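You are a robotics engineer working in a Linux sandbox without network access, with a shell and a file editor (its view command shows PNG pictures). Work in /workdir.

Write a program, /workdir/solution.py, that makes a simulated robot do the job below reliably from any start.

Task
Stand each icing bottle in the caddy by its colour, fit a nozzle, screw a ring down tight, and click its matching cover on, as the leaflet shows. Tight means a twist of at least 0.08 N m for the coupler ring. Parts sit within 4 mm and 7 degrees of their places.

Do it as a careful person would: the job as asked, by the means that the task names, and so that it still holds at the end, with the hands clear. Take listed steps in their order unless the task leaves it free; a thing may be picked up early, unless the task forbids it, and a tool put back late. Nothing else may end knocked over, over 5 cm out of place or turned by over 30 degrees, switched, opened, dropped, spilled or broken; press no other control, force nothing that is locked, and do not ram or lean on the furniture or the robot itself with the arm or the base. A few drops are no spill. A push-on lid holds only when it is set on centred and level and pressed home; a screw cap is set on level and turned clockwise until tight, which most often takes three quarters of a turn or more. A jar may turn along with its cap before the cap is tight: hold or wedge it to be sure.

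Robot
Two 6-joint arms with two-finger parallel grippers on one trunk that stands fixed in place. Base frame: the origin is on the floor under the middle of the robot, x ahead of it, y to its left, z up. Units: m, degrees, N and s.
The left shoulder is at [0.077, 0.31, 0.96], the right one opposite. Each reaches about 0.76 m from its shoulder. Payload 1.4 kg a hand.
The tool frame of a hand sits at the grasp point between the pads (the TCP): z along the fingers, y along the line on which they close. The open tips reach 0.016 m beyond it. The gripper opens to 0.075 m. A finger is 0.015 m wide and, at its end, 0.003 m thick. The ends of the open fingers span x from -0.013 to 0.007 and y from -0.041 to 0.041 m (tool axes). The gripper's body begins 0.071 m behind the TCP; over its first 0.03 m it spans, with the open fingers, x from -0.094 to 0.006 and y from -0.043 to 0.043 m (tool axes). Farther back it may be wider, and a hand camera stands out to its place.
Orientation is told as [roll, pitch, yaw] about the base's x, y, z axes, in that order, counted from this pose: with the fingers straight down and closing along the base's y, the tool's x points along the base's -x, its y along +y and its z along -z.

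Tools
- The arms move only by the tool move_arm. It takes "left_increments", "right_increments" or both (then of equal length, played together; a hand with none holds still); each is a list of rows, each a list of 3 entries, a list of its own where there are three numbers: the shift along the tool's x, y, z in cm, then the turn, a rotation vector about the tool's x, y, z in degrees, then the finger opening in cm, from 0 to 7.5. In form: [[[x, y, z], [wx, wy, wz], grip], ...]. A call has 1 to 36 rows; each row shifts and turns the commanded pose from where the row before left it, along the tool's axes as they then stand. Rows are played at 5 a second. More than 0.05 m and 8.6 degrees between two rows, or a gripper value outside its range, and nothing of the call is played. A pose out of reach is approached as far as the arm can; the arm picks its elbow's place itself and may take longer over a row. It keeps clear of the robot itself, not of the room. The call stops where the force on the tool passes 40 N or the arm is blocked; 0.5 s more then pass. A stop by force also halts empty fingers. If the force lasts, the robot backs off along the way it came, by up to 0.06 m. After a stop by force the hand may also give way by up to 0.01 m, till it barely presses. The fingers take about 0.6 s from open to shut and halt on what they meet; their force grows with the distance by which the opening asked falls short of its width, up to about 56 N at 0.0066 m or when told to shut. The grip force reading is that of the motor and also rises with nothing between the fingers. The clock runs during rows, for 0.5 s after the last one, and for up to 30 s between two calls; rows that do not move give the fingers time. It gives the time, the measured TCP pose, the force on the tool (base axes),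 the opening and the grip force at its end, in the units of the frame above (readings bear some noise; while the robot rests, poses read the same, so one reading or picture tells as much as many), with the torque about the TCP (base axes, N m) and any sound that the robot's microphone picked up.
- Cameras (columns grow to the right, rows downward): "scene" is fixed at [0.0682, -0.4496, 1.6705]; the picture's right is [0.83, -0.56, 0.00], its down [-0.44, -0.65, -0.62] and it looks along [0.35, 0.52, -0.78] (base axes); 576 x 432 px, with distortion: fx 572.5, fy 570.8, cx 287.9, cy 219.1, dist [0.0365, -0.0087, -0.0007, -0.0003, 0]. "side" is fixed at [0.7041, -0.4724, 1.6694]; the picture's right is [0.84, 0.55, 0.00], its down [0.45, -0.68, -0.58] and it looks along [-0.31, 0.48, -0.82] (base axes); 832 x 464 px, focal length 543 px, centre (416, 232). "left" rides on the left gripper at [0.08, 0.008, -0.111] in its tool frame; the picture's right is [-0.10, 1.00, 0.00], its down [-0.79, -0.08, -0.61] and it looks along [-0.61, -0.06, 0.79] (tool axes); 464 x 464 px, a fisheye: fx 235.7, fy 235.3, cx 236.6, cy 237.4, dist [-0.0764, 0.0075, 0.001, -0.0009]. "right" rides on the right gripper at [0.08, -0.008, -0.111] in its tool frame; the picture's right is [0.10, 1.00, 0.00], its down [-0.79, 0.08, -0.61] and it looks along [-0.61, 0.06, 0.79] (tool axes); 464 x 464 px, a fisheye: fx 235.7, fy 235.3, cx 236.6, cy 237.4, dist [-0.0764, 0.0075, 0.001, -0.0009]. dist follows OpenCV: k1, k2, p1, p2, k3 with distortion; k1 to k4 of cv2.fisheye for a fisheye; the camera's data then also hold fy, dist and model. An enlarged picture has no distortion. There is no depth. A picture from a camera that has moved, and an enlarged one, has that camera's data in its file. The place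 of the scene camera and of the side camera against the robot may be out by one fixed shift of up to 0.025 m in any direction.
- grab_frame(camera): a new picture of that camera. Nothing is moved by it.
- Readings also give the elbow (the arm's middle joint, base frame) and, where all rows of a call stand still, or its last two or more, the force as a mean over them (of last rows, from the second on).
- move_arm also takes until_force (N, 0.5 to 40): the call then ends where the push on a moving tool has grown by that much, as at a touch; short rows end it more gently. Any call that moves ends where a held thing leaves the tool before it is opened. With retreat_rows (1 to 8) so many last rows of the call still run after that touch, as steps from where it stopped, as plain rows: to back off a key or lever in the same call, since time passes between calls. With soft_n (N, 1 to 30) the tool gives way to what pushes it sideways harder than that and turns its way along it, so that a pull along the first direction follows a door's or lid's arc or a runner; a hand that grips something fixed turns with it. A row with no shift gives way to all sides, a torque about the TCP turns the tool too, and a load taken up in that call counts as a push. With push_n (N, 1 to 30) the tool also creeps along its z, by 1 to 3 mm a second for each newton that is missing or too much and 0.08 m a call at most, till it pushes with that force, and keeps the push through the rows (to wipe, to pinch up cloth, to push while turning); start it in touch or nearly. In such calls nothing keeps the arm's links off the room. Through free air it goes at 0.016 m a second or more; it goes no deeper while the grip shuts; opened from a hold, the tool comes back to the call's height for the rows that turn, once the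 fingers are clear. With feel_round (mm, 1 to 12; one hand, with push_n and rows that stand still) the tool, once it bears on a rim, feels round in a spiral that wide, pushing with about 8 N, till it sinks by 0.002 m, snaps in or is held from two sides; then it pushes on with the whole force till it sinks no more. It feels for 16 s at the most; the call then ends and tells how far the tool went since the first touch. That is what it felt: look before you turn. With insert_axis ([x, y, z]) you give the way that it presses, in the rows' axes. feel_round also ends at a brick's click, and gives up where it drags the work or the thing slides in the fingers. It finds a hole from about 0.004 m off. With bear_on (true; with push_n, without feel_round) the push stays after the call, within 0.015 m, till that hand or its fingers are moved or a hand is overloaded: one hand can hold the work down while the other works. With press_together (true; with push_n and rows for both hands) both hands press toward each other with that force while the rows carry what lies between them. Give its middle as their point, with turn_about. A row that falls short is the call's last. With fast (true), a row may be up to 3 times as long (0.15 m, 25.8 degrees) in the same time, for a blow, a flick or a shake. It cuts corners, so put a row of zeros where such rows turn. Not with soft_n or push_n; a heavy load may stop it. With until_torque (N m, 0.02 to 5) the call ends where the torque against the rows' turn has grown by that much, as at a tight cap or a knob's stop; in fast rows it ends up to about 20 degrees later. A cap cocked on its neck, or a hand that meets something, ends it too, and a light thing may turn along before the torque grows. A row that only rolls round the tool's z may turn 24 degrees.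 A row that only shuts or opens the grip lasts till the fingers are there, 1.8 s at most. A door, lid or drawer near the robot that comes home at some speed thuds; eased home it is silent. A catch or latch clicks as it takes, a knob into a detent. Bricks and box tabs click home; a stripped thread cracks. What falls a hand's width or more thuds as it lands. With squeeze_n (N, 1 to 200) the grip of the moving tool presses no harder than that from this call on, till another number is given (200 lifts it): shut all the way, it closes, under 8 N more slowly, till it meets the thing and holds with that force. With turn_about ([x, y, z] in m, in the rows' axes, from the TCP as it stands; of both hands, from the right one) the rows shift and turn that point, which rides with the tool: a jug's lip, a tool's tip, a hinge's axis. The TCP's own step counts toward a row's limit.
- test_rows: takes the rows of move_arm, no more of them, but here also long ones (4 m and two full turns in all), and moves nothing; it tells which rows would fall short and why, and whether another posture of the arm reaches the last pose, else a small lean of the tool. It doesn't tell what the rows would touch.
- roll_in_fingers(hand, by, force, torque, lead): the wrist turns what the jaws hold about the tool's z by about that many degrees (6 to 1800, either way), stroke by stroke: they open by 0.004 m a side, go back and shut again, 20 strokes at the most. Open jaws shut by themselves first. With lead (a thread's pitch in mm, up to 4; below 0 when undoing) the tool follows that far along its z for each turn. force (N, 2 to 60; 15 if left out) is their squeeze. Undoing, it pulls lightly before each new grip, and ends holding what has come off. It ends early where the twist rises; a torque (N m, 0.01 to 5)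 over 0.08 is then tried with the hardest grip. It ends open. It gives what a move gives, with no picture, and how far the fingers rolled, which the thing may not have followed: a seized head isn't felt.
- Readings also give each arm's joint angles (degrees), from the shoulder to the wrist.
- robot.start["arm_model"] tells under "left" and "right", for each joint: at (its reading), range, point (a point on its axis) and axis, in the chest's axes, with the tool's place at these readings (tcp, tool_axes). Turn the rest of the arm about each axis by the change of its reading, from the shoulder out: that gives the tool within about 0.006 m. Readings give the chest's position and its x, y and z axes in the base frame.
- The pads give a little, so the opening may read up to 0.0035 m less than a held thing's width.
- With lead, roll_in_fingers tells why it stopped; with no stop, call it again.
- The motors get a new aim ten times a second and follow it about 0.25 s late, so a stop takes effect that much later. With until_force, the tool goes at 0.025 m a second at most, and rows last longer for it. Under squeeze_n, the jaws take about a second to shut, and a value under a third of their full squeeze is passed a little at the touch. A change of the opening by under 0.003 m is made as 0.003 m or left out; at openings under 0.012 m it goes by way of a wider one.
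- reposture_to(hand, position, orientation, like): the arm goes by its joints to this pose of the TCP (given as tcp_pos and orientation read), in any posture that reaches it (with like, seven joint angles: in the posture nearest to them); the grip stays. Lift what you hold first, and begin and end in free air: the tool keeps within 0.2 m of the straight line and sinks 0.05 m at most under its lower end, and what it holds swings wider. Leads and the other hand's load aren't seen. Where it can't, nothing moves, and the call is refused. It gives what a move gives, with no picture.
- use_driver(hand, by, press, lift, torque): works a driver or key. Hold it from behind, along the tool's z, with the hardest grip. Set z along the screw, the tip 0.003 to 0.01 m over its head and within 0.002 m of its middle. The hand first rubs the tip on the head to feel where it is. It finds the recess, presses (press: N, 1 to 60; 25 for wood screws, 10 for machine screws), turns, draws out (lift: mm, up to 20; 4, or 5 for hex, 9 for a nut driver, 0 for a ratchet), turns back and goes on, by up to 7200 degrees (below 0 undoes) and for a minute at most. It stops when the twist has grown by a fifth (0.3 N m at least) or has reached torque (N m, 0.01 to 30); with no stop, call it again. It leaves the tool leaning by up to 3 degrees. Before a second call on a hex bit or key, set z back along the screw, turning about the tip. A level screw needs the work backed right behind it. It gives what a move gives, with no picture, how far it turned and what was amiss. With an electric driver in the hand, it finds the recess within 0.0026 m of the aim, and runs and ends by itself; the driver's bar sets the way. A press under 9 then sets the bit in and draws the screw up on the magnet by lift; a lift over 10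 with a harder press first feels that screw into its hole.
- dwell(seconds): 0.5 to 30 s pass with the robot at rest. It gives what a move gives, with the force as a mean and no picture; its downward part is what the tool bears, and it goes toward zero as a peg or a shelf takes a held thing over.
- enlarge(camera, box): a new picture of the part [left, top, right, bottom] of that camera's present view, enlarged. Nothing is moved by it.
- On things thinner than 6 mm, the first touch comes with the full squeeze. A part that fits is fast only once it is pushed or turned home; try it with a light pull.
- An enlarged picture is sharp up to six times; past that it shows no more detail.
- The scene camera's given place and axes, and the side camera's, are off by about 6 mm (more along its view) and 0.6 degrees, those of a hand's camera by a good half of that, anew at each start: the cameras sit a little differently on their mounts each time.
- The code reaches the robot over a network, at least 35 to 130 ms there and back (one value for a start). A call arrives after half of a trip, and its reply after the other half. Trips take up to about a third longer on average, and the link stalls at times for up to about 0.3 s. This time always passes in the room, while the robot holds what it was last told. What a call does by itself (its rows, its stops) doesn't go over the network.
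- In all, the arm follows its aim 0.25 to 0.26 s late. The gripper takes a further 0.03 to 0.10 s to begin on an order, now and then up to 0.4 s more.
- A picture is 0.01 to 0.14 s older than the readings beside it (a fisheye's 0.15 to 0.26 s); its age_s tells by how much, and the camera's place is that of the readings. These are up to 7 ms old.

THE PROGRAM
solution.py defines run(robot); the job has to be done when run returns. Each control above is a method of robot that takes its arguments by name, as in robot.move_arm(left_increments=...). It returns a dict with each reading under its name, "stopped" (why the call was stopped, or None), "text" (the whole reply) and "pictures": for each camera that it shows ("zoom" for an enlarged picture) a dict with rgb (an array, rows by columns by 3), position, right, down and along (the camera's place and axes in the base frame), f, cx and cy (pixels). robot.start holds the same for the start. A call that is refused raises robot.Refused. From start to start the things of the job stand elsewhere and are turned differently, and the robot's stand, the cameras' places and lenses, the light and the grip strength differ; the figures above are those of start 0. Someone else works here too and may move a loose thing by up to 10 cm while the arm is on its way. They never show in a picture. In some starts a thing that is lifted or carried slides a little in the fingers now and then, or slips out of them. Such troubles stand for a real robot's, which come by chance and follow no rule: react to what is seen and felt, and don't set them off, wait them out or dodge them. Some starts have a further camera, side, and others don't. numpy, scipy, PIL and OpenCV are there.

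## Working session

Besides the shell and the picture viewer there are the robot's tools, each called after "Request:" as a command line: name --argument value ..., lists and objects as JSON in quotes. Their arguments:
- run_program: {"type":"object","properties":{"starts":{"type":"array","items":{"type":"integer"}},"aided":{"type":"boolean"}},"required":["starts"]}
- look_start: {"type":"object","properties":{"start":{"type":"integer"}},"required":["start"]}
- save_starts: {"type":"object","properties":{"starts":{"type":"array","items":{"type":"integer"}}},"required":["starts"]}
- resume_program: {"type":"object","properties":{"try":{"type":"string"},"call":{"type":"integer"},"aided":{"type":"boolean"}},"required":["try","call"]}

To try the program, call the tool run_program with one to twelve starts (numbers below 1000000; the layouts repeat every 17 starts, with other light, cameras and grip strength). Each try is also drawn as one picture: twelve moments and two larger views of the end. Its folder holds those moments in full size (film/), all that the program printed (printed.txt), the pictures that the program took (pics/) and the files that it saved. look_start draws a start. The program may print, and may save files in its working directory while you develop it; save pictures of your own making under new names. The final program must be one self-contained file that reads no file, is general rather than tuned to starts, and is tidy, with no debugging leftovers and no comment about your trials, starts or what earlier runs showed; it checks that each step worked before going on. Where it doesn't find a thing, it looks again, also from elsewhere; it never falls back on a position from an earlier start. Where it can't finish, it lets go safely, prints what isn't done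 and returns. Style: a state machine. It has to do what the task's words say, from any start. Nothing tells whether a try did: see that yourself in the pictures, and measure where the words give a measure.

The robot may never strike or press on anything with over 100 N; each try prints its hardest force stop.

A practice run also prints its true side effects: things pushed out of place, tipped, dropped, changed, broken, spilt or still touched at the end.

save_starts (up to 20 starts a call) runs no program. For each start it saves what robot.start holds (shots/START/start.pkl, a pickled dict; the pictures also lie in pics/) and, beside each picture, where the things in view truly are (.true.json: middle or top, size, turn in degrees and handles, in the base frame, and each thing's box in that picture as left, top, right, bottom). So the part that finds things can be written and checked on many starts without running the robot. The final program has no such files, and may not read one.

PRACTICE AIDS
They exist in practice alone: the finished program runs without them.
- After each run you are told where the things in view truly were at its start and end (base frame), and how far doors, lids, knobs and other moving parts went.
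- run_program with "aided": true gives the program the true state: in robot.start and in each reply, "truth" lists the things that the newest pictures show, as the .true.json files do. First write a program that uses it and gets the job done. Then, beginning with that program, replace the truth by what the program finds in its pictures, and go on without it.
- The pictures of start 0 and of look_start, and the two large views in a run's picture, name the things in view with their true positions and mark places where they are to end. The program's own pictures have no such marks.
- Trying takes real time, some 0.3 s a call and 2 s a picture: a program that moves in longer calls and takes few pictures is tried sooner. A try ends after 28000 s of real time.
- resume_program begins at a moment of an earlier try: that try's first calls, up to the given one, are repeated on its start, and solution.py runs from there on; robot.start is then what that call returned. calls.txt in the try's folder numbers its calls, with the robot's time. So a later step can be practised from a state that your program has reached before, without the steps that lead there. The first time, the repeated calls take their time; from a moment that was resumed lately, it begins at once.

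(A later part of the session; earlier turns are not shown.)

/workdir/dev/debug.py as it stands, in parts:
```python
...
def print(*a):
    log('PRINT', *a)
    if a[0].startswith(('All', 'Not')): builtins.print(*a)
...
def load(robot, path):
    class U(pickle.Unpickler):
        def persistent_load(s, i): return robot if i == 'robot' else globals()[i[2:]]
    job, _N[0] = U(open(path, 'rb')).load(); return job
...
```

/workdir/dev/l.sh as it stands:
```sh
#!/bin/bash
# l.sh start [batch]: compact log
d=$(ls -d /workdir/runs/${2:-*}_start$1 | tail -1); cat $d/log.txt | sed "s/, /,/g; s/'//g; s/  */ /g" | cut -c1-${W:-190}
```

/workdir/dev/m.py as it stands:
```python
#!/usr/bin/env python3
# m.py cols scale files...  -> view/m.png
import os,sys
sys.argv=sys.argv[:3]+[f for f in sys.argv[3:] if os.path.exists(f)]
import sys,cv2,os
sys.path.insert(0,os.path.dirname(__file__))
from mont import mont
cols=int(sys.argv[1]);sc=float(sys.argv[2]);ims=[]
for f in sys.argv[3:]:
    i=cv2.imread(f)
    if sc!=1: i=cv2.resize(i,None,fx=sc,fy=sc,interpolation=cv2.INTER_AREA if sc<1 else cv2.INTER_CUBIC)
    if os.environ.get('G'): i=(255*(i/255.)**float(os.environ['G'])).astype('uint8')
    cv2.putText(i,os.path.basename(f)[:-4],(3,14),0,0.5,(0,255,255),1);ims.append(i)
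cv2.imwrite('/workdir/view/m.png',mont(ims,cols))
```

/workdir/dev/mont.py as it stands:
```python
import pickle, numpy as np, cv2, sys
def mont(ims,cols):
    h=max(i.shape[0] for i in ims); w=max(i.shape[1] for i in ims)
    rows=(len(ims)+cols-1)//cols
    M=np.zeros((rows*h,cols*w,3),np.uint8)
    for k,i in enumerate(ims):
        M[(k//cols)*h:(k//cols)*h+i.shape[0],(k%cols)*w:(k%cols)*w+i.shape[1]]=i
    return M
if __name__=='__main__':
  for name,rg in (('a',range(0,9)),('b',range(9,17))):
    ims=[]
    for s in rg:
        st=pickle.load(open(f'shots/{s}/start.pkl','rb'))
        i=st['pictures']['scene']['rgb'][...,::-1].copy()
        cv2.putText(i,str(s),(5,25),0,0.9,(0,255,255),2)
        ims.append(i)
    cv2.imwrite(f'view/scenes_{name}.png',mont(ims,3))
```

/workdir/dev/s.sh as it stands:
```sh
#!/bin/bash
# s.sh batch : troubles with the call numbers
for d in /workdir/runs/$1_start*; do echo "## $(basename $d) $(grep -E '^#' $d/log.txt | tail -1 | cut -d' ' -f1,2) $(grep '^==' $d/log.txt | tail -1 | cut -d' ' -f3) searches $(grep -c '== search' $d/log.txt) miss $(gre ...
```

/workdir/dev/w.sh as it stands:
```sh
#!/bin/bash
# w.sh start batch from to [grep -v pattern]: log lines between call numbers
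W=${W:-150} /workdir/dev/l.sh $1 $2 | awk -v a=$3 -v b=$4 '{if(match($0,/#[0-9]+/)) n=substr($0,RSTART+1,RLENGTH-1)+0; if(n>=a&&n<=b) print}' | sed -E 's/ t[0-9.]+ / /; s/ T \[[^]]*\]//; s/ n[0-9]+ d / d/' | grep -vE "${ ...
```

Request:
run_program --starts '[108,109,112,116]' --aided true

```text
start 108: the program ran to its end; ended at 2247 s after 1767 calls; force stops 0; side effects: none; picture: runs/024_start108/film.png
truly, at the start (base frame, m): bottle caddy middle [0.612, -0.049, 0.754], turned -85.0 degrees; pink icing bottle middle [0.445, 0.134, 0.787], turned -55.0 degrees; piping nozzle middle [0.413, -0.244, 0.76], turned -92.0 degrees; yellow icing bottle middle [0.515, 0.173, 0.787], turned 25.0 degrees; piping nozzle middle [0.464, -0.247, 0.76], turned -92.0 degrees; green icing bottle middle [0.419, -0.029, 0.787], turned -94.0 degrees; piping nozzle middle [0.515, -0.249, 0.76], turned -92.0 degrees; blue icing bottle middle [0.623, 0.228, 0.787], turned -109.0 degrees; piping nozzle middle [0.566, -0.251, 0.76], turned -92.0 degrees; coupler ring middle [0.411, -0.294, 0.752], turned -92.0 degrees; pink nozzle cover middle [0.511, -0.348, 0.754], turned -92.0 degrees; coupler ring middle [0.462, -0.296, 0.752], turned -92.0 degrees; yellow nozzle cover middle [0.409, -0.344, 0.754], turned -92.0 degrees; coupler ring middle [0.513, -0.299, 0.752], turned -92.0 degrees; green nozzle cover middle [0.562, -0.351, 0.754], turned -92.0 degrees; coupler ring middle [0.564, -0.301, 0.752], turned -92.0 degrees
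truly, at the end (base frame, m): bottle caddy middle [0.644, -0.033, 0.754], turned -85.0 degrees; pink icing bottle middle [0.636, 0.067, 0.795], turned -81.0 degrees; piping nozzle middle [0.636, 0.067, 0.848], turned -71.0 degrees; yellow icing bottle middle [0.64, 0.0, 0.795], turned -1.0 degrees; piping nozzle middle [0.65, -0.133, 0.848], turned -89.0 degrees; green icing bottle middle [0.645, -0.067, 0.795], turned -161.0 degrees; piping nozzle middle [0.645, -0.067, 0.848], turned -146.0 degrees; blue icing bottle middle [0.651, -0.133, 0.795], turned 175.0 degrees; piping nozzle middle [0.639, 0.0, 0.848], turned -57.0 degrees; coupler ring middle [0.636, 0.067, 0.83], turned 115.0 degrees; pink nozzle cover middle [0.636, 0.067, 0.863], turned -29.0 degrees; coupler ring middle [0.651, -0.133, 0.83], turned 79.0 degrees; yellow nozzle cover middle [0.409, -0.344, 0.754], turned -92.0 degrees; coupler ring middle [0.645, -0.067, 0.83], turned 58.0 degrees; green nozzle cover middle [0.645, -0.067, 0.863], turned -83.0 degrees; coupler ring middle [0.64, 0.0, 0.83], turned 123.0 degrees

start 109: the program ran to its end; ended at 1966 s after 1491 calls; force stops 0; side effects: none; picture: runs/024_start109/film.png
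truly, at the start (base frame, m): bottle caddy middle [0.479, 0.049, 0.754], turned -83.0 degrees; pink icing bottle middle [0.454, 0.355, 0.787], turned 25.0 degrees; piping nozzle middle [0.342, -0.169, 0.76], turned -91.0 degrees; yellow icing bottle middle [0.506, 0.255, 0.787], turned 152.0 degrees; piping nozzle middle [0.393, -0.17, 0.76], turned -91.0 degrees; green icing bottle middle [0.317, 0.238, 0.787], turned 48.0 degrees; piping nozzle middle [0.444, -0.171, 0.76], turned -91.0 degrees; blue icing bottle middle [0.6, 0.379, 0.787], turned -115.0 degrees; piping nozzle middle [0.495, -0.172, 0.76], turned -91.0 degrees; coupler ring middle [0.342, -0.219, 0.752], turned -91.0 degrees; pink nozzle cover middle [0.443, -0.271, 0.754], turned -91.0 degrees; coupler ring middle [0.393, -0.22, 0.752], turned -91.0 degrees; yellow nozzle cover middle [0.341, -0.269, 0.754], turned -91.0 degrees; coupler ring middle [0.443, -0.221, 0.752], turned -91.0 degrees; green nozzle cover middle [0.494, -0.272, 0.754], turned -91.0 degrees; coupler ring middle [0.494, -0.222, 0.752], turned -91.0 degrees
truly, at the end (base frame, m): bottle caddy middle [0.479, 0.051, 0.754], turned -83.0 degrees; pink icing bottle middle [0.465, 0.149, 0.795], turned -65.0 degrees; piping nozzle middle [0.473, 0.084, 0.848], turned 147.0 degrees; yellow icing bottle middle [0.473, 0.084, 0.795], turned -26.0 degrees; piping nozzle middle [0.49, -0.047, 0.848], turned 176.0 degrees; green icing bottle middle [0.482, 0.018, 0.795], turned -98.0 degrees; piping nozzle middle [0.482, 0.018, 0.848], turned 138.0 degrees; blue icing bottle middle [0.49, -0.047, 0.795], turned 78.0 degrees; piping nozzle middle [0.465, 0.149, 0.848], turned -120.0 degrees; coupler ring middle [0.49, -0.047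, 0.83], turned 0.0 degrees; pink nozzle cover middle [0.465, 0.149, 0.863], turned -47.0 degrees; coupler ring middle [0.482, 0.018, 0.83], turned -14.0 degrees; yellow nozzle cover middle [0.473, 0.084, 0.863], turned -55.0 degrees; coupler ring middle [0.473, 0.084, 0.83], turned -36.0 degrees; green nozzle cover middle [0.482, 0.018, 0.863], turned -58.0 degrees; coupler ring middle [0.465, 0.149, 0.83], turned 63.0 degrees
All four bottles are fitted.

start 112: the program ran to its end; ended at 2011 s after 1521 calls; force stops 0; side effects: none; picture: runs/024_start112/film.png
truly, at the start (base frame, m): bottle caddy middle [0.538, 0.096, 0.754], turned -86.0 degrees; pink icing bottle middle [0.503, 0.374, 0.787], turned 27.0 degrees; piping nozzle middle [0.424, -0.115, 0.76], turned -94.0 degrees; yellow icing bottle middle [0.503, 0.294, 0.787], turned 175.0 degrees; piping nozzle middle [0.475, -0.118, 0.76], turned -94.0 degrees; green icing bottle middle [0.43, 0.369, 0.787], turned -98.0 degrees; piping nozzle middle [0.525, -0.121, 0.76], turned -94.0 degrees; blue icing bottle middle [0.517, 0.498, 0.787], turned -26.0 degrees; piping nozzle middle [0.576, -0.125, 0.76], turned -94.0 degrees; coupler ring middle [0.42, -0.164, 0.752], turned -94.0 degrees; pink nozzle cover middle [0.519, -0.221, 0.754], turned -94.0 degrees; coupler ring middle [0.471, -0.168, 0.752], turned -94.0 degrees; yellow nozzle cover middle [0.417, -0.214, 0.754], turned -94.0 degrees; coupler ring middle [0.522, -0.171, 0.752], turned -94.0 degrees; green nozzle cover middle [0.57, -0.224, 0.754], turned -94.0 degrees; coupler ring middle [0.573, -0.174, 0.752], turned -94.0 degrees
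truly, at the end (base frame, m): bottle caddy middle [0.539, 0.093, 0.754], turned -86.0 degrees; pink icing bottle middle [0.533, 0.192, 0.795], turned -41.0 degrees; piping nozzle middle [0.488, -0.076, 0.786], turned -26.0 degrees; yellow icing bottle middle [0.537, 0.126, 0.795], turned 86.0 degrees; piping nozzle middle [0.541, 0.061, 0.848], turned -110.0 degrees; green icing bottle middle [0.542, 0.061, 0.795], turned -152.0 degrees; piping nozzle middle [0.533, 0.192, 0.848], turned -104.0 degrees; blue icing bottle middle [0.522, -0.035, 0.787], turned -39.0 degrees; piping nozzle middle [0.536, 0.126, 0.848], turned -173.0 degrees; coupler ring middle [0.5, -0.062, 0.787], turned 141.0 degrees; pink nozzle cover middle [0.519, -0.221, 0.754], turned -94.0 degrees; coupler ring middle [0.537, 0.126, 0.83], turned 45.0 degrees; yellow nozzle cover middle [0.417, -0.214, 0.754], turned -94.0 degrees; coupler ring middle [0.533, 0.192, 0.83], turned 73.0 degrees; green nozzle cover middle [0.57, -0.224, 0.754], turned -94.0 degrees; coupler ring middle [0.542, 0.061, 0.83], turned 77.0 degrees

start 116: the program ran to its end; ended at 1906 s after 1445 calls; force stops 0; side effects: none; picture: runs/024_start116/film.png
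truly, at the start (base frame, m): bottle caddy middle [0.495, 0.028, 0.754], turned -83.0 degrees; pink icing bottle middle [0.409, 0.343, 0.787], turned 18.0 degrees; piping nozzle middle [0.309, -0.223, 0.76], turned -88.0 degrees; yellow icing bottle middle [0.473, 0.324, 0.787], turned 83.0 degrees; piping nozzle middle [0.36, -0.222, 0.76], turned -88.0 degrees; green icing bottle middle [0.308, 0.18, 0.787], turned 178.0 degrees; piping nozzle middle [0.411, -0.22, 0.76], turned -88.0 degrees; blue icing bottle middle [0.626, 0.321, 0.787], turned -163.0 degrees; piping nozzle middle [0.462, -0.219, 0.76], turned -88.0 degrees; coupler ring middle [0.31, -0.273, 0.752], turned -88.0 degrees; pink nozzle cover middle [0.413, -0.32, 0.754], turned -88.0 degrees; coupler ring middle [0.361, -0.272, 0.752], turned -88.0 degrees; yellow nozzle cover middle [0.311, -0.323, 0.754], turned -88.0 degrees; coupler ring middle [0.412, -0.27, 0.752], turned -88.0 degrees; green nozzle cover middle [0.464, -0.319, 0.754], turned -88.0 degrees; coupler ring middle [0.463, -0.269, 0.752], turned -88.0 degrees
truly, at the end (base frame, m): bottle caddy middle [0.497, 0.029, 0.754], turned -83.0 degrees; pink icing bottle middle [0.484, 0.126, 0.795], turned -109.0 degrees; piping nozzle middle [0.51, -0.071, 0.848], turned -112.0 degrees; yellow icing bottle middle [0.493, 0.062, 0.795], turned -47.0 degrees; piping nozzle middle [0.501, -0.005, 0.848], turned -118.0 degrees; green icing bottle middle [0.501, -0.005, 0.795], turned 94.0 degrees; piping nozzle middle [0.493, 0.063, 0.848], turned -169.0 degrees; blue icing bottle middle [0.51, -0.071, 0.795], turned 92.0 degrees; piping nozzle middle [0.484, 0.126, 0.848], turned -150.0 degrees; coupler ring middle [0.51, -0.071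, 0.83], turned 71.0 degrees; pink nozzle cover middle [0.484, 0.126, 0.863], turned -40.0 degrees; coupler ring middle [0.501, -0.005, 0.83], turned 58.0 degrees; yellow nozzle cover middle [0.493, 0.063, 0.863], turned -90.0 degrees; coupler ring middle [0.493, 0.062, 0.83], turned 31.0 degrees; green nozzle cover middle [0.501, -0.005, 0.863], turned -52.0 degrees; coupler ring middle [0.484, 0.126, 0.83], turned 35.0 degrees
All four bottles are fitted.
```

```bash
cd /workdir; dev/s.sh 024; grep -h LEAN runs/024_start{108,109,116}/log.txt; python3 dev/pr.py 024; grep -h 'caddy q' runs/024_start108/log.txt | grep seel | awk '{print $1, $(NF-7), $(NF-6),$(NF-5)}' | sed 's/seel#//' | awk 'NR%9==0' | tr '\n' ';'
```

```text
## 024_start108 #1767 t2247.0 real4141 searches 3 miss 6
   #317  lower: a pose is out of the right arm's reach
   #509  fetch: the nozzle is not between the fingers
   #1756  choose: there is no way to bring a cover to its place
   #1760  choose: there is no way to bring a cover to its place
   #1761  choose: there is no way to bring a cover to its place
   #1762  choose: there is no way to bring a cover to its place
   #1763  choose: there is no way to bring a cover to its place
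   #1764  choose: there is no way to bring a cover to its place
   #1765  choose: there is no way to bring a cover to its place
   #1766  choose: there is no way to bring a cover to its place
   #1767  choose: there is no way to bring a cover to its place
## 024_start109 #1491 t1965.6 real3275 searches 5 miss 2
   #304  fetch: the nozzle is not where it was
   #883  lower: the ring is held up 4 mm over its place
   #1107  lower: the ring is held up 4 mm over its place
   #1491  All four bottles are fitted.
## 024_start112 #1518 t2008.8 real3290 searches 5 miss 47
   #645  lower: the nozzle is held up 10 mm over its place
   #1383  screw: the ring is not between the fingers
   #1387  screw: the ring is not where it was
   #1406  screw: the ring is not seen where it should be
   #1422  screw: the ring is not seen where it should be
   #1438  screw: the ring is not seen where it should be
   #1454  screw: the ring is not seen where it should be
   #1470  screw: the ring is not seen where it should be
   #1486  screw: the ring is not seen where it should be
   #1502  screw: the ring is not seen where it should be
   #1518  screw: the ring is not seen where it should be
## 024_start116 #1445 t1905.6 real3153 searches 3 miss 8
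   #1379  fetch: the blue cover is not where it was
   #1445  All four bottles are fitted.
LEAN screw 792 F 24.8 range 0.63 out 0.8 lat -0.9 q 0.9
LEAN screw 1024 F 27.0 range 0.61 out -0.2 lat 0.7 q 0.74
LEAN screw 1242 F 26.7 range 0.61 out 0.2 lat 0.9 q 0.75
LEAN screw 1510 F 25.8 range 0.61 out 0.0 lat 0.3 q 0.86
LEAN press 1596 F 14.6 range 0.64 out 0.3 lat 0.8 q 0.81
LEAN press 1659 F 27.7 range 0.62 out -0.5 lat 0.7 q 0.85
LEAN press 1753 F 16.9 range 0.63 out 0.0 lat -0.7 q 0.88
LEAN screw 613 F 26.2 range 0.43 out 0.5 lat 0.5 q 0.9
LEAN screw 798 F 26.7 range 0.46 out 0.3 lat 1.0 q 0.97
LEAN screw 1024 F 26.8 range 0.5 out 0.0 lat 0.8 q 0.87
LEAN screw 1230 F 28.6 range 0.5 out 0.6 lat -0.9 q 0.85
LEAN press 1314 F 21.9 range 0.6 out 0.6 lat -1.0 q 0.91
LEAN press 1369 F 10.3 range 0.46 out 0.7 lat 1.1 q 0.94
LEAN press 1429 F 24.8 range 0.53 out 0.8 lat -0.4 q 0.77
LEAN press 1483 F 14.5 range 0.5 out 0.4 lat -0.3 q 0.79
LEAN screw 644 F 28.1 range 0.47 out 0.1 lat 0.5 q 0.88
LEAN screw 822 F 26.6 range 0.5 out 0.5 lat 0.3 q 0.88
LEAN screw 991 F 26.7 range 0.53 out 0.3 lat -0.1 q 0.75
LEAN screw 1165 F 27.8 range 0.51 out -0.4 lat 0.8 q 0.85
LEAN press 1243 F 13.2 range 0.61 out 0.4 lat -1.0 q 0.88
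LEAN press 1308 F 30.9 range 0.57 out 0.5 lat 0.0 q 0.88
LEAN press 1367 F 24.3 range 0.54 out 0.7 lat 0.2 q 0.68
LEAN press 1437 F 23.2 range 0.51 out -0.1 lat 0.6 q 0.82
tart108 gree tilt 40.0 #1590 F [9.3, 11.2, 14.6] pitch -0.2 SNAP  
tart108 blue tilt 36.7 #1645 F [23.6, 23.3, 28.2] pitch -1.9 SNAP  
tart108 pink tilt 42.5 #1747 F [9.9, 12.7, 17.0] pitch -1.7 SNAP  
tart109 pink tilt 37.3 #1306 F [16.7, 18.8, 22.0] pitch -1.8 SNAP  
tart109 yell tilt 37.9 #1364 F [6.4, 10.0, 10.8] pitch -0.1 SNAP  
tart109 gree tilt 24.7 #1420 F [21.7, 22.1, 24.2] pitch -0.4 SNAP  
tart109 blue tilt 16.7 #1478 F [4.1, 12.2, 15.7] pitch -0.4 SNAP  
tart116 pink tilt 37.3 #1238 F [6.3, 8.3, 12.6] pitch -0.5 SNAP  
tart116 yell tilt 31.2 #1293 F [25.3, 25.2, 31.2] pitch -0.6 SNAP  
tart116 gree tilt 23.9 #1357 F [21.9, 21.1, 23.6] pitch -0.3 SNAP  
tart116 blue tilt 16.8 #1429 F [20.5, 20.5, 23.2] pitch -0.1 SNAP  
64 [620.7, -46.6, 739.2];197 [619.2, -47.3, 739.1];362 [618.5, -47.3, 738.9];489 [618.6, -47.0, 738.8];658 [618.4, -46.9, 738.8];853 [624.4, -42.0, 738.8];972 [625.9, -40.9, 738.8];1129 [633.3, -35.6, 738.8];1338 [638.1, -30.3, 738.8];1665 [650.0, -31.0, 738.7];
```

```bash
cd /workdir; dev/w.sh 112 024 1325 1388 'leaflet|pink|yellow|green|caddy|seer.*(nozzle|bottle)' | cut -c1-150 | head -90
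```

```text
#1325 r n1 [557.8,-4.5,833.2] F [-5.3,-1.7,-2.6] o 40.3 0.1 lag [-1.6,-0.2,-2.6]
#1326 r n1 [559.5,-3.8,835.4] F [1.1,1.6,-0.7] o 40.3 0.0 lag [0.2,0.6,-0.5]
#1327 r n2 {squeeze_n: 28} [560.2,-3.7,837.9] F [6.8,2.8,1.7] o 27.9 25.2 lag [0.9,0.4,2.1]
#1328 r n6 [559.8,-3.3,832.6] F [-5.2,-2.3,16.6] o 27.9 24.3 lag [10.6,15.6,24.1]
#1329 r n2 [559.1,-3.4,832.5] F [-0.1,-1.1,16.3] o 27.9 24.2 lag [11.6,17.4,23.6]
#1330 r n2 [559.0,-4.1,832.8] F [1.0,0.7,14.7] o 27.9 24.2 lag [12.7,18.6,23.6]
#1331 r n16 [560.8,-9.1,832.2] F [-5.4,-3.5,15.5] o 27.9 23.9 lag [23.2,3.0,23.9]
#1332 r n5 [562.3,-7.2,838.1] F [-10.5,-10.2,0.0] o 27.9 23.6 lag [2.5,-1.5,0.7]
#1333 r n2 [560.7,-7.3,836.4] F [5.0,3.4,-0.6] o 39.7 0.1 lag [0.9,-1.7,-1.0]
#1334 r n15 [558.1,-4.6,835.2] F [8.8,3.7,0.5] o 39.7 0.5 lag [-1.2,-0.2,0.1]
 seer#1336 ring q0.75 sh0.33 d[-0.0,-0.1,0.1] 0.4 own [0.1,0.2,73.2] lean 0.9 ERR[13,-3,0] 
 seer#1336 ring q0.86/0.86 sh0.75 d[-0.3,-0.3,0.2] 0.8 own [0.2,-0.3,76.2] lean 0.5 ERR[13,-2,-1] 
 seel#1337 blue bottle q0.83/0.84 sh0.53 d[-5.5,4.4,3.2] 0.5 own [98.1,-0.8,9.1] lean 0.7 ERR[13,-2,0] 
 seel#1337 nozzle q0.64/0.62 sh0.52 d[-6.7,5.2,3.3] 0.1 own [0.0,1.1,82.9] lean 0.9 ERR[12,-2,-1] 
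 seel#1337 nozzle q0.44/0.44 sh0.48 d[-7.5,6.6,3.6] 0.2 own [-0.1,0.2,82.9] lean 0.3 ERR[13,-2,-1] 
 seel#1337 ring q0.85/0.84 sh0.70 d[0.4,-0.2,-0.1] 0.4 own [0.1,0.2,73.2] lean 1.0 ERR[13,-2,0] 
 seel#1337 ring q0.80/0.86 sh0.49 d[-0.5,0.5,0.1] 0.9 own [0.1,-0.3,76.2] lean 0.4 ERR[13,-2,-1] 
#1338 r n1 [562.0,-3.4,838.4] F [5.5,2.8,1.1] o 39.7 0.1 lag [2.0,0.7,2.9]
#1339 r n1 [560.6,-4.2,836.2] F [6.3,1.9,1.6] o 39.7 0.1 lag [0.6,0.0,0.8]
#1340 r n2 {squeeze_n: 28} [560.5,-4.3,836.0] F [3.0,2.1,1.3] o 28.2 24.9 lag [0.2,-0.1,0.2]
#1341 r n6 [558.7,-3.4,830.7] F [-4.6,-2.3,18.5] o 28.2 25.3 lag [9.1,16.1,24.1]
#1342 r n2 [558.5,-3.5,830.8] F [-0.1,-1.3,17.4] o 28.2 24.6 lag [9.8,18.4,23.8]
#1343 r n2 [559.2,-4.9,830.9] F [1.4,0.8,18.3] o 28.2 25.1 lag [11.2,19.3,23.6]
#1344 r n16 [563.5,-9.3,830.9] F [-5.0,-3.5,17.4] o 28.2 25.0 lag [23.9,2.7,24.2]
#1345 r n5 [564.4,-5.7,836.7] F [-3.3,-4.1,0.7] o 28.2 24.5 lag [3.7,-1.3,0.8]
#1346 r n2 [561.5,-5.6,834.8] F [4.5,4.1,0.5] o 40.3 0.0 lag [0.9,-1.3,-0.8]
#1347 r n15 [558.0,-5.6,833.3] F [6.4,2.4,0.5] o 40.3 0.1 lag [-1.9,-1.4,-1.1]
#1348 r n1 [560.1,-4.1,834.6] F [-12.8,-4.5,-0.2] o 40.3 0.0 lag [0.2,0.1,0.2]
#1349 r n2 {squeeze_n: 28} [560.6,-3.7,834.9] F [-4.6,-1.8,0.4] o 27.9 24.1 lag [0.6,0.5,0.2]
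#1350 r n6 [560.7,-1.9,829.8] F [0.5,-1.5,18.7] o 27.9 23.6 lag [11.2,17.1,24.2]
#1351 r n2 [559.6,-3.0,829.6] F [0.5,-0.6,17.9] o 27.9 24.1 lag [12.5,19.2,23.5]
#1352 r n2 [559.3,-4.0,829.7] F [2.0,-0.1,15.8] o 27.9 23.7 lag [13.8,20.5,23.2]
#1353 r n16 [561.0,-9.8,829.1] F [-4.9,-2.5,15.4] o 27.9 23.9 lag [24.2,3.8,23.6]
#1354 r n5 [562.8,-6.9,834.5] F [-3.1,-3.6,-0.7] o 27.9 23.9 lag [2.5,-1.6,-0.1]
#1355 r n2 [562.3,-6.1,835.3] F [-6.7,-6.3,0.7] o 40.0 0.0 lag [2.1,-0.9,0.8]
#1356 r n15 [558.8,-5.2,830.6] F [7.5,3.2,0.0] o 40.0 0.5 lag [-1.1,-1.0,-3.0]
 seer#1358 ring q0.72 sh0.32 d[0.1,-0.2,0.1] 0.4 own [0.1,0.2,73.2] lean 0.9 ERR[12,-3,0] 
 seer#1358 ring q0.90 sh0.75 d[-0.1,-0.5,0.2] 0.6 own [0.1,-0.3,74.8] lean 0.4 ERR[13,-2,0] 
 seel#1359 blue bottle q0.83/0.84 sh0.53 d[-6.0,4.6,3.5] 0.4 own [98.6,-0.5,9.1] lean 0.7 ERR[13,-2,0] 
 seel#1359 nozzle q0.67/0.64 sh0.52 d[-10.6,8.0,5.2] 0.2 own [0.0,1.1,83.0] lean 0.9 ERR[13,-2,-1] 
 seel#1359 nozzle q0.45/0.53 sh0.50 d[-7.8,6.5,3.6] 0.5 own [-0.1,0.3,82.8] lean 0.4 ERR[14,-2,-1] 
 seel#1359 ring q0.78/0.81 sh0.72 d[0.3,-0.2,-0.0] 0.4 own [0.1,0.2,73.2] lean 0.9 ERR[12,-2,0] 
 seel#1359 ring q0.86/0.86 sh0.49 d[-3.1,2.8,1.5] 0.5 own [0.1,-0.3,74.8] lean 0.3 ERR[13,-2,0] 
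#1360 r n1 [561.5,-4.0,833.2] F [-2.9,-1.5,-0.9] o 40.0 0.1 lag [0.7,-0.0,-0.9]
#1361 r n2 {squeeze_n: 28} [560.6,-3.9,832.6] F [6.3,2.9,0.5] o 28.2 24.5 lag [-0.6,0.1,-1.1]
#1362 r n7 [558.8,-3.3,827.2] F [2.4,-1.0,18.5] o 28.2 24.6 lag [9.5,16.1,24.2]
#1363 r n2 [558.7,-3.5,827.0] F [0.7,-0.6,17.8] o 28.2 25.4 lag [10.3,18.1,23.7]
#1364 r n2 [558.9,-4.4,827.0] F [1.8,0.7,16.5] o 28.2 25.5 lag [11.1,19.2,23.4]
#1365 r n16 [562.9,-7.6,827.4] F [-5.1,-5.2,15.0] o 28.2 24.9 lag [22.2,3.3,24.1]
#1366 r n5 [564.3,-5.4,834.8] F [-5.8,-5.2,-2.2] o 28.2 24.5 lag [2.4,-1.6,2.1]
#1367 r n2 [563.6,-4.1,834.7] F [-3.9,-3.9,-1.4] o 40.3 0.1 lag [1.8,-0.3,2.1]
#1368 r n15 [559.9,-4.1,834.8] F [-7.5,-1.7,0.5] o 40.3 0.1 lag [-0.9,-0.1,1.6]
#1369 r n1 [560.7,-4.1,834.6] F [-0.7,-0.3,2.0] o 40.3 0.1 lag [-0.0,-0.1,1.4]
#1370 r n2 {squeeze_n: 200} [560.8,-4.2,834.4] F [1.4,0.3,1.6] o 27.6 51.0 lag [-0.0,-0.1,0.5]
#1371 r n10 [557.1,-4.8,820.0] F [-2.1,-3.0,27.1] o 27.6 51.0 lag [16.3,25.6,34.0]
#1372 r n2 [556.9,-5.7,820.4] F [-2.0,-1.0,26.8] o 27.6 50.8 lag [16.7,27.0,33.9]
LEAN screw 1374 F 26.0 range 0.58 out 1.0 lat -0.7 q 0.84
#1375 r n16 {until_torque: 0.12} [569.3,-3.2,832.2] F [-2.3,1.1,10.2] o 27.6 51.1 stopped in row 12 (right hand): the tor
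#1376 r n3 [568.7,-1.4,835.7] F [8.0,5.4,-0.7] o 27.6 50.6 lag [12.1,2.4,-4.5]
#1377 r n2 [570.5,0.2,838.6] F [-3.1,-3.7,-0.2] o 39.7 0.0 lag [13.9,4.0,-1.7]
#1378 r n11 [569.3,-2.0,821.0] F [7.3,3.6,-2.7] o 39.7 0.0 lag [8.4,2.2,-10.6]
 seer#1380 ring q0.25/0.38 sh0.56 d[-0.9,0.9,-0.3] 0.3 own [0.1,-0.3,74.0] lean 0.3 MISSING
 seel#1381 blue bottle q0.83/0.86 sh0.54 d[-4.5,4.2,3.2] 0.3 own [99.0,-0.1,9.1] lean 0.7 ERR[11,-2,0] 
 seel#1381 nozzle q0.64/0.57 sh0.52 d[-8.0,6.1,3.9] 0.1 own [0.0,1.1,83.0] lean 0.9 ERR[12,-2,-1] 
 seel#1381 ring q0.89 sh0.71 d[1.1,-0.8,-0.6] 0.2 own [0.1,0.2,73.2] lean 1.0 ERR[11,-2,0] 
 seel#1381 ring q0.93 sh0.31 d[0.2,-0.2,-0.4] 0.2 own [0.1,-0.3,73.8] lean 0.3 ERR[11,-2,0] 
#1382 r n1 [590.6,18.5,864.9] F [-5.4,-0.8,12.1] o 39.4 0.0 lag [28.7,22.0,29.0]
#1383 r n2 {squeeze_n: 200} [572.0,7.9,840.7] F [-12.6,-3.2,0.6] o 0.0 34.5 lag [9.9,11.5,7.1]
PRINT screw: the ring is not between the fingers
== recover real3094 (ring,blue) ring 
#1384 r n3 [577.4,10.3,838.7] F [3.5,2.1,-1.6] o 0.0 34.4 lag [5.4,2.5,-1.5]
#1385 r n2 [579.9,11.5,841.9] F [4.0,1.1,-1.6] o 35.0 0.0 lag [7.9,3.7,1.4]
== choose real3096 (ring,blue) ring 
== screw real3096 (ring,blue) ring 
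#1386 l n4 [249.0,459.0,958.1] F [-2.8,-3.3,-2.5] o 13.9 0.0 lag [-0.9,-1.0,-2.0]
#1387 r n13 [583.3,14.7,950.2] F [-0.9,-0.1,5.7] o 43.7 0.1 lag [35.4,26.8,33.8]
```

```bash
cd /workdir; python3 - <<'EOF'
import pickle,numpy as np
from scipy.spatial.transform import Rotation as Ro
np.set_printoptions(precision=1,suppress=True,linewidth=200)
for run,a,b in (('024_start112',1364,1392),):
    for r in pickle.load(open(f'runs/{run}/rec.pkl','rb')):
        if a<=r[0]<=b: print(r[0],r[1][0],r[2]*57.3,'cmd',r[3]*1e3,'read',r[5]*1e3,'rot',Ro.from_matrix(r[6]@r[4].T).as_rotvec()*57.3,r[7])
EOF
grep -h '^#1375\|^#1378\|^#1382' runs/024_start112/log.txt | cut -c1-420; python3 dev/m.py 4 0.75 runs/024_start112/dbg/{1358,1374,1380,1381}.jpg
```

```text
1364 r [ 22.7  63.5  46.2  50.   53.1 -49.8] cmd [537.  -36.2 805.5] read [548.1 -17.  828.9] rot [ 6.3 -2.9  0.8] [ 1.8  0.7 16.5]
1365 r [ 37.7  62.4  48.6  47.4 126.4  52.1] cmd [526.9 -15.1 804.6] read [549.1 -11.8 828.7] rot [ 0.  -7.3 -0. ] [-5.1 -5.2 15. ]
1366 r [ 37.8  63.9  43.6  51.6 126.6  53.4] cmd [548.1  -8.  834.3] read [550.5  -9.6 836.4] rot [-0.2 -0.9  0.1] [-5.8 -5.2 -2.2]
1367 r [ 37.7  63.9  43.6  51.6 126.1  53.4] cmd [548.1  -8.  834.3] read [549.9  -8.3 836.4] rot [ 0.1 -0.7  0.1] [-3.9 -3.9 -1.4]
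1368 r [ 23.1  63.9  43.1  53.1  54.8 -49.5] cmd [549.  -16.9 834.9] read [548.1 -17.  836.5] rot [-0.1 -0.1 -0.2] [-7.5 -1.7  0.5]
1369 r [ 23.1  64.   43.1  52.9  54.8 -49.6] cmd [549.  -16.9 834.9] read [549.  -17.  836.3] rot [ 0.  -0.2 -0.3] [-0.7 -0.3  2. ]
1370 r [ 23.1  63.9  43.2  52.8  54.8 -49.8] cmd [549.  -17.  835.6] read [549.  -17.1 836.1] rot [-0.  -0.3  0. ] [1.4 0.3 1.6]
1371 r [ 22.9  65.7  42.8  53.1  53.7 -50. ] cmd [529.3 -43.3 788.2] read [545.6 -17.7 822.2] rot [ 8.9 -3.6  1.6] [-2.1 -3.  27.1]
1372 r [ 22.7  64.9  44.5  51.8  53.3 -50.1] cmd [528.7 -45.6 788.5] read [545.4 -18.6 822.4] rot [ 9.3 -3.8  1.5] [-2.  -1.  26.8]
1375 r [ 33.9  49.8  74.7  17.3 106.5  17.4] cmd [553.7 -10.7 828.3] read [553.7 -10.7 828.3] rot [0. 0. 0.] [-2.3  1.1 10.2]
1376 r [ 33.9  49.3  75.2  16.8 106.2  17.5] cmd [541.1 -11.3 836.1] read [553.2  -8.9 831.6] rot [-5.7 -2.9  0.1] [ 8.   5.4 -0.7]
1377 r [ 33.9  49.4  74.3  17.4 106.2  17.6] cmd [541.1 -11.3 836.1] read [555.   -7.3 834.4] rot [-5.5 -3.  -0. ] [-3.1 -3.7 -0.2]
1378 r [ 24.7  75.   22.2  65.   60.7 -50.7] cmd [549.  -16.9 834.9] read [557.4 -14.7 824.3] rot [-6.1 -1.1  0.3] [ 7.3  3.6 -2.7]
1382 r [ 23.9  67.9  31.4  52.8  54.4 -50.4] cmd [550.5 -16.7 834.8] read [579.2   5.3 863.8] rot [ 3.4 -7.8  1.3] [-5.4 -0.8 12.1]
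1383 r [ 24.   68.6  32.9  56.8  55.5 -50.4] cmd [550.5 -16.7 834.8] read [560.4  -5.2 841.9] rot [ 0.1 -2.5  1. ] [-12.6  -3.2   0.6]
1384 r [ 24.6  76.2  17.4  65.   57.9 -50.7] cmd [560.4  -5.2 841.9] read [565.8  -2.7 840.4] rot [-2.2 -0.8  0.1] [ 3.5  2.1 -1.6]
1385 r [ 24.7  75.9  17.6  64.4  58.1 -50.8] cmd [560.4  -5.2 841.9] read [568.3  -1.5 843.3] rot [-2.  -1.7 -0. ] [ 4.   1.1 -1.6]
1386 l [-38.4  -4.2 110.4  68.5  84.5 -39.7] cmd [242.6 460.1 970.5] read [241.7 459.1 968.5] rot [ 0.5  0.1 -0. ] [-2.8 -3.3 -2.5]
1387 r [31.6 40.4 69.8 21.2 92.  -0.1] cmd [532.9 -21.4 908.1] read [568.3   5.4 941.9] rot [  3.3 -11.1   1.4] [-0.9 -0.1  5.7]
1390 r [32.5 42.4 67.3 30.4 95.3 -0.2] cmd [540.2 -14.3 911.7] read [548.2  -7.7 916.9] rot [-1.4 -2.3 -0.2] [2.5 0.9 2. ]
1391 r [-33.6  -6.  111.   69.9  86.1 -31. ] cmd [ 237.3 -443.5  967.2] read [ 243.7 -435.7  973. ] rot [-2.4 -2.4 -0.3] [ 4.  -1.7  1.5]
1392 l [22.  18.6 95.7 37.8 87.9 -2.3] cmd [455.6 135.7 929.2] read [453.  136.2 931.3] rot [-0.1  0.2 -0.5] [-1.2  0.3  0.4]
#1375 t1831.8 r n16 {'until_torque': 0.12} [569.3, -3.2, 832.2] F [-2.3, 1.1, 10.2] T [0.03, -0.07, -0.08] o 27.6 51.1 stopped in row 12 (right hand): the torque grew by the amount asked; the commanded pose is now the measured one ['stopped in row 12 (right hand): the torque grew by the amount asked; the commanded pose is now the measured one'] lag [0.0, 0.0, 0.0]
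#1378 t1837.2 r n11  [569.3, -2.0, 821.0] F [7.3, 3.6, -2.7] T [-0.07, 0.08, -0.05] o 39.7 0.0   lag [8.4, 2.2, -10.6]
#1382 t1841.2 r n1  [590.6, 18.5, 864.9] F [-5.4, -0.8, 12.1] T [0.1, -0.03, -0.03] o 39.4 0.0   lag [28.7, 22.0, 29.0]
```

View /workdir/view/m.png

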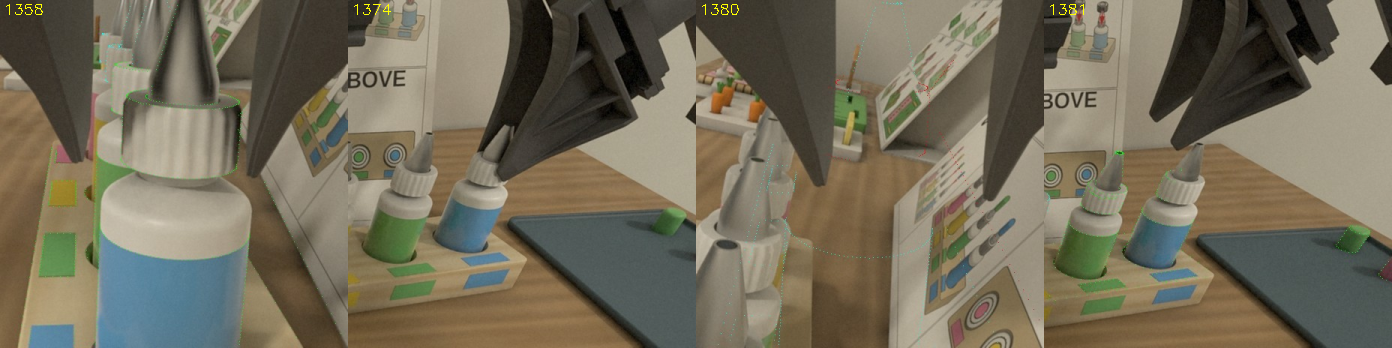

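```bash
cd /workdir; wc -l src/*.py; ls runs | tail -30
```

```text
  194 src/a_base.py
  520 src/b_vision.py
  151 src/c_filter.py
  188 src/d_arm.py
  231 src/e_world.py
  222 src/f_plan.py
  497 src/g_job.py
 2003 total
016_start6
016_start9
017_start0
017_start1
017_start13
017_start6
018_start13
018_start6
019_start6
020_start0
020_start1
020_start13
020_start6
021_start104
021_start105
021_start106
021_start107
022_start108
022_start109
022_start110
022_start111
022_start112
022_start113
022_start114
022_start116
023_start108
024_start108
024_start109
024_start112
024_start116
```

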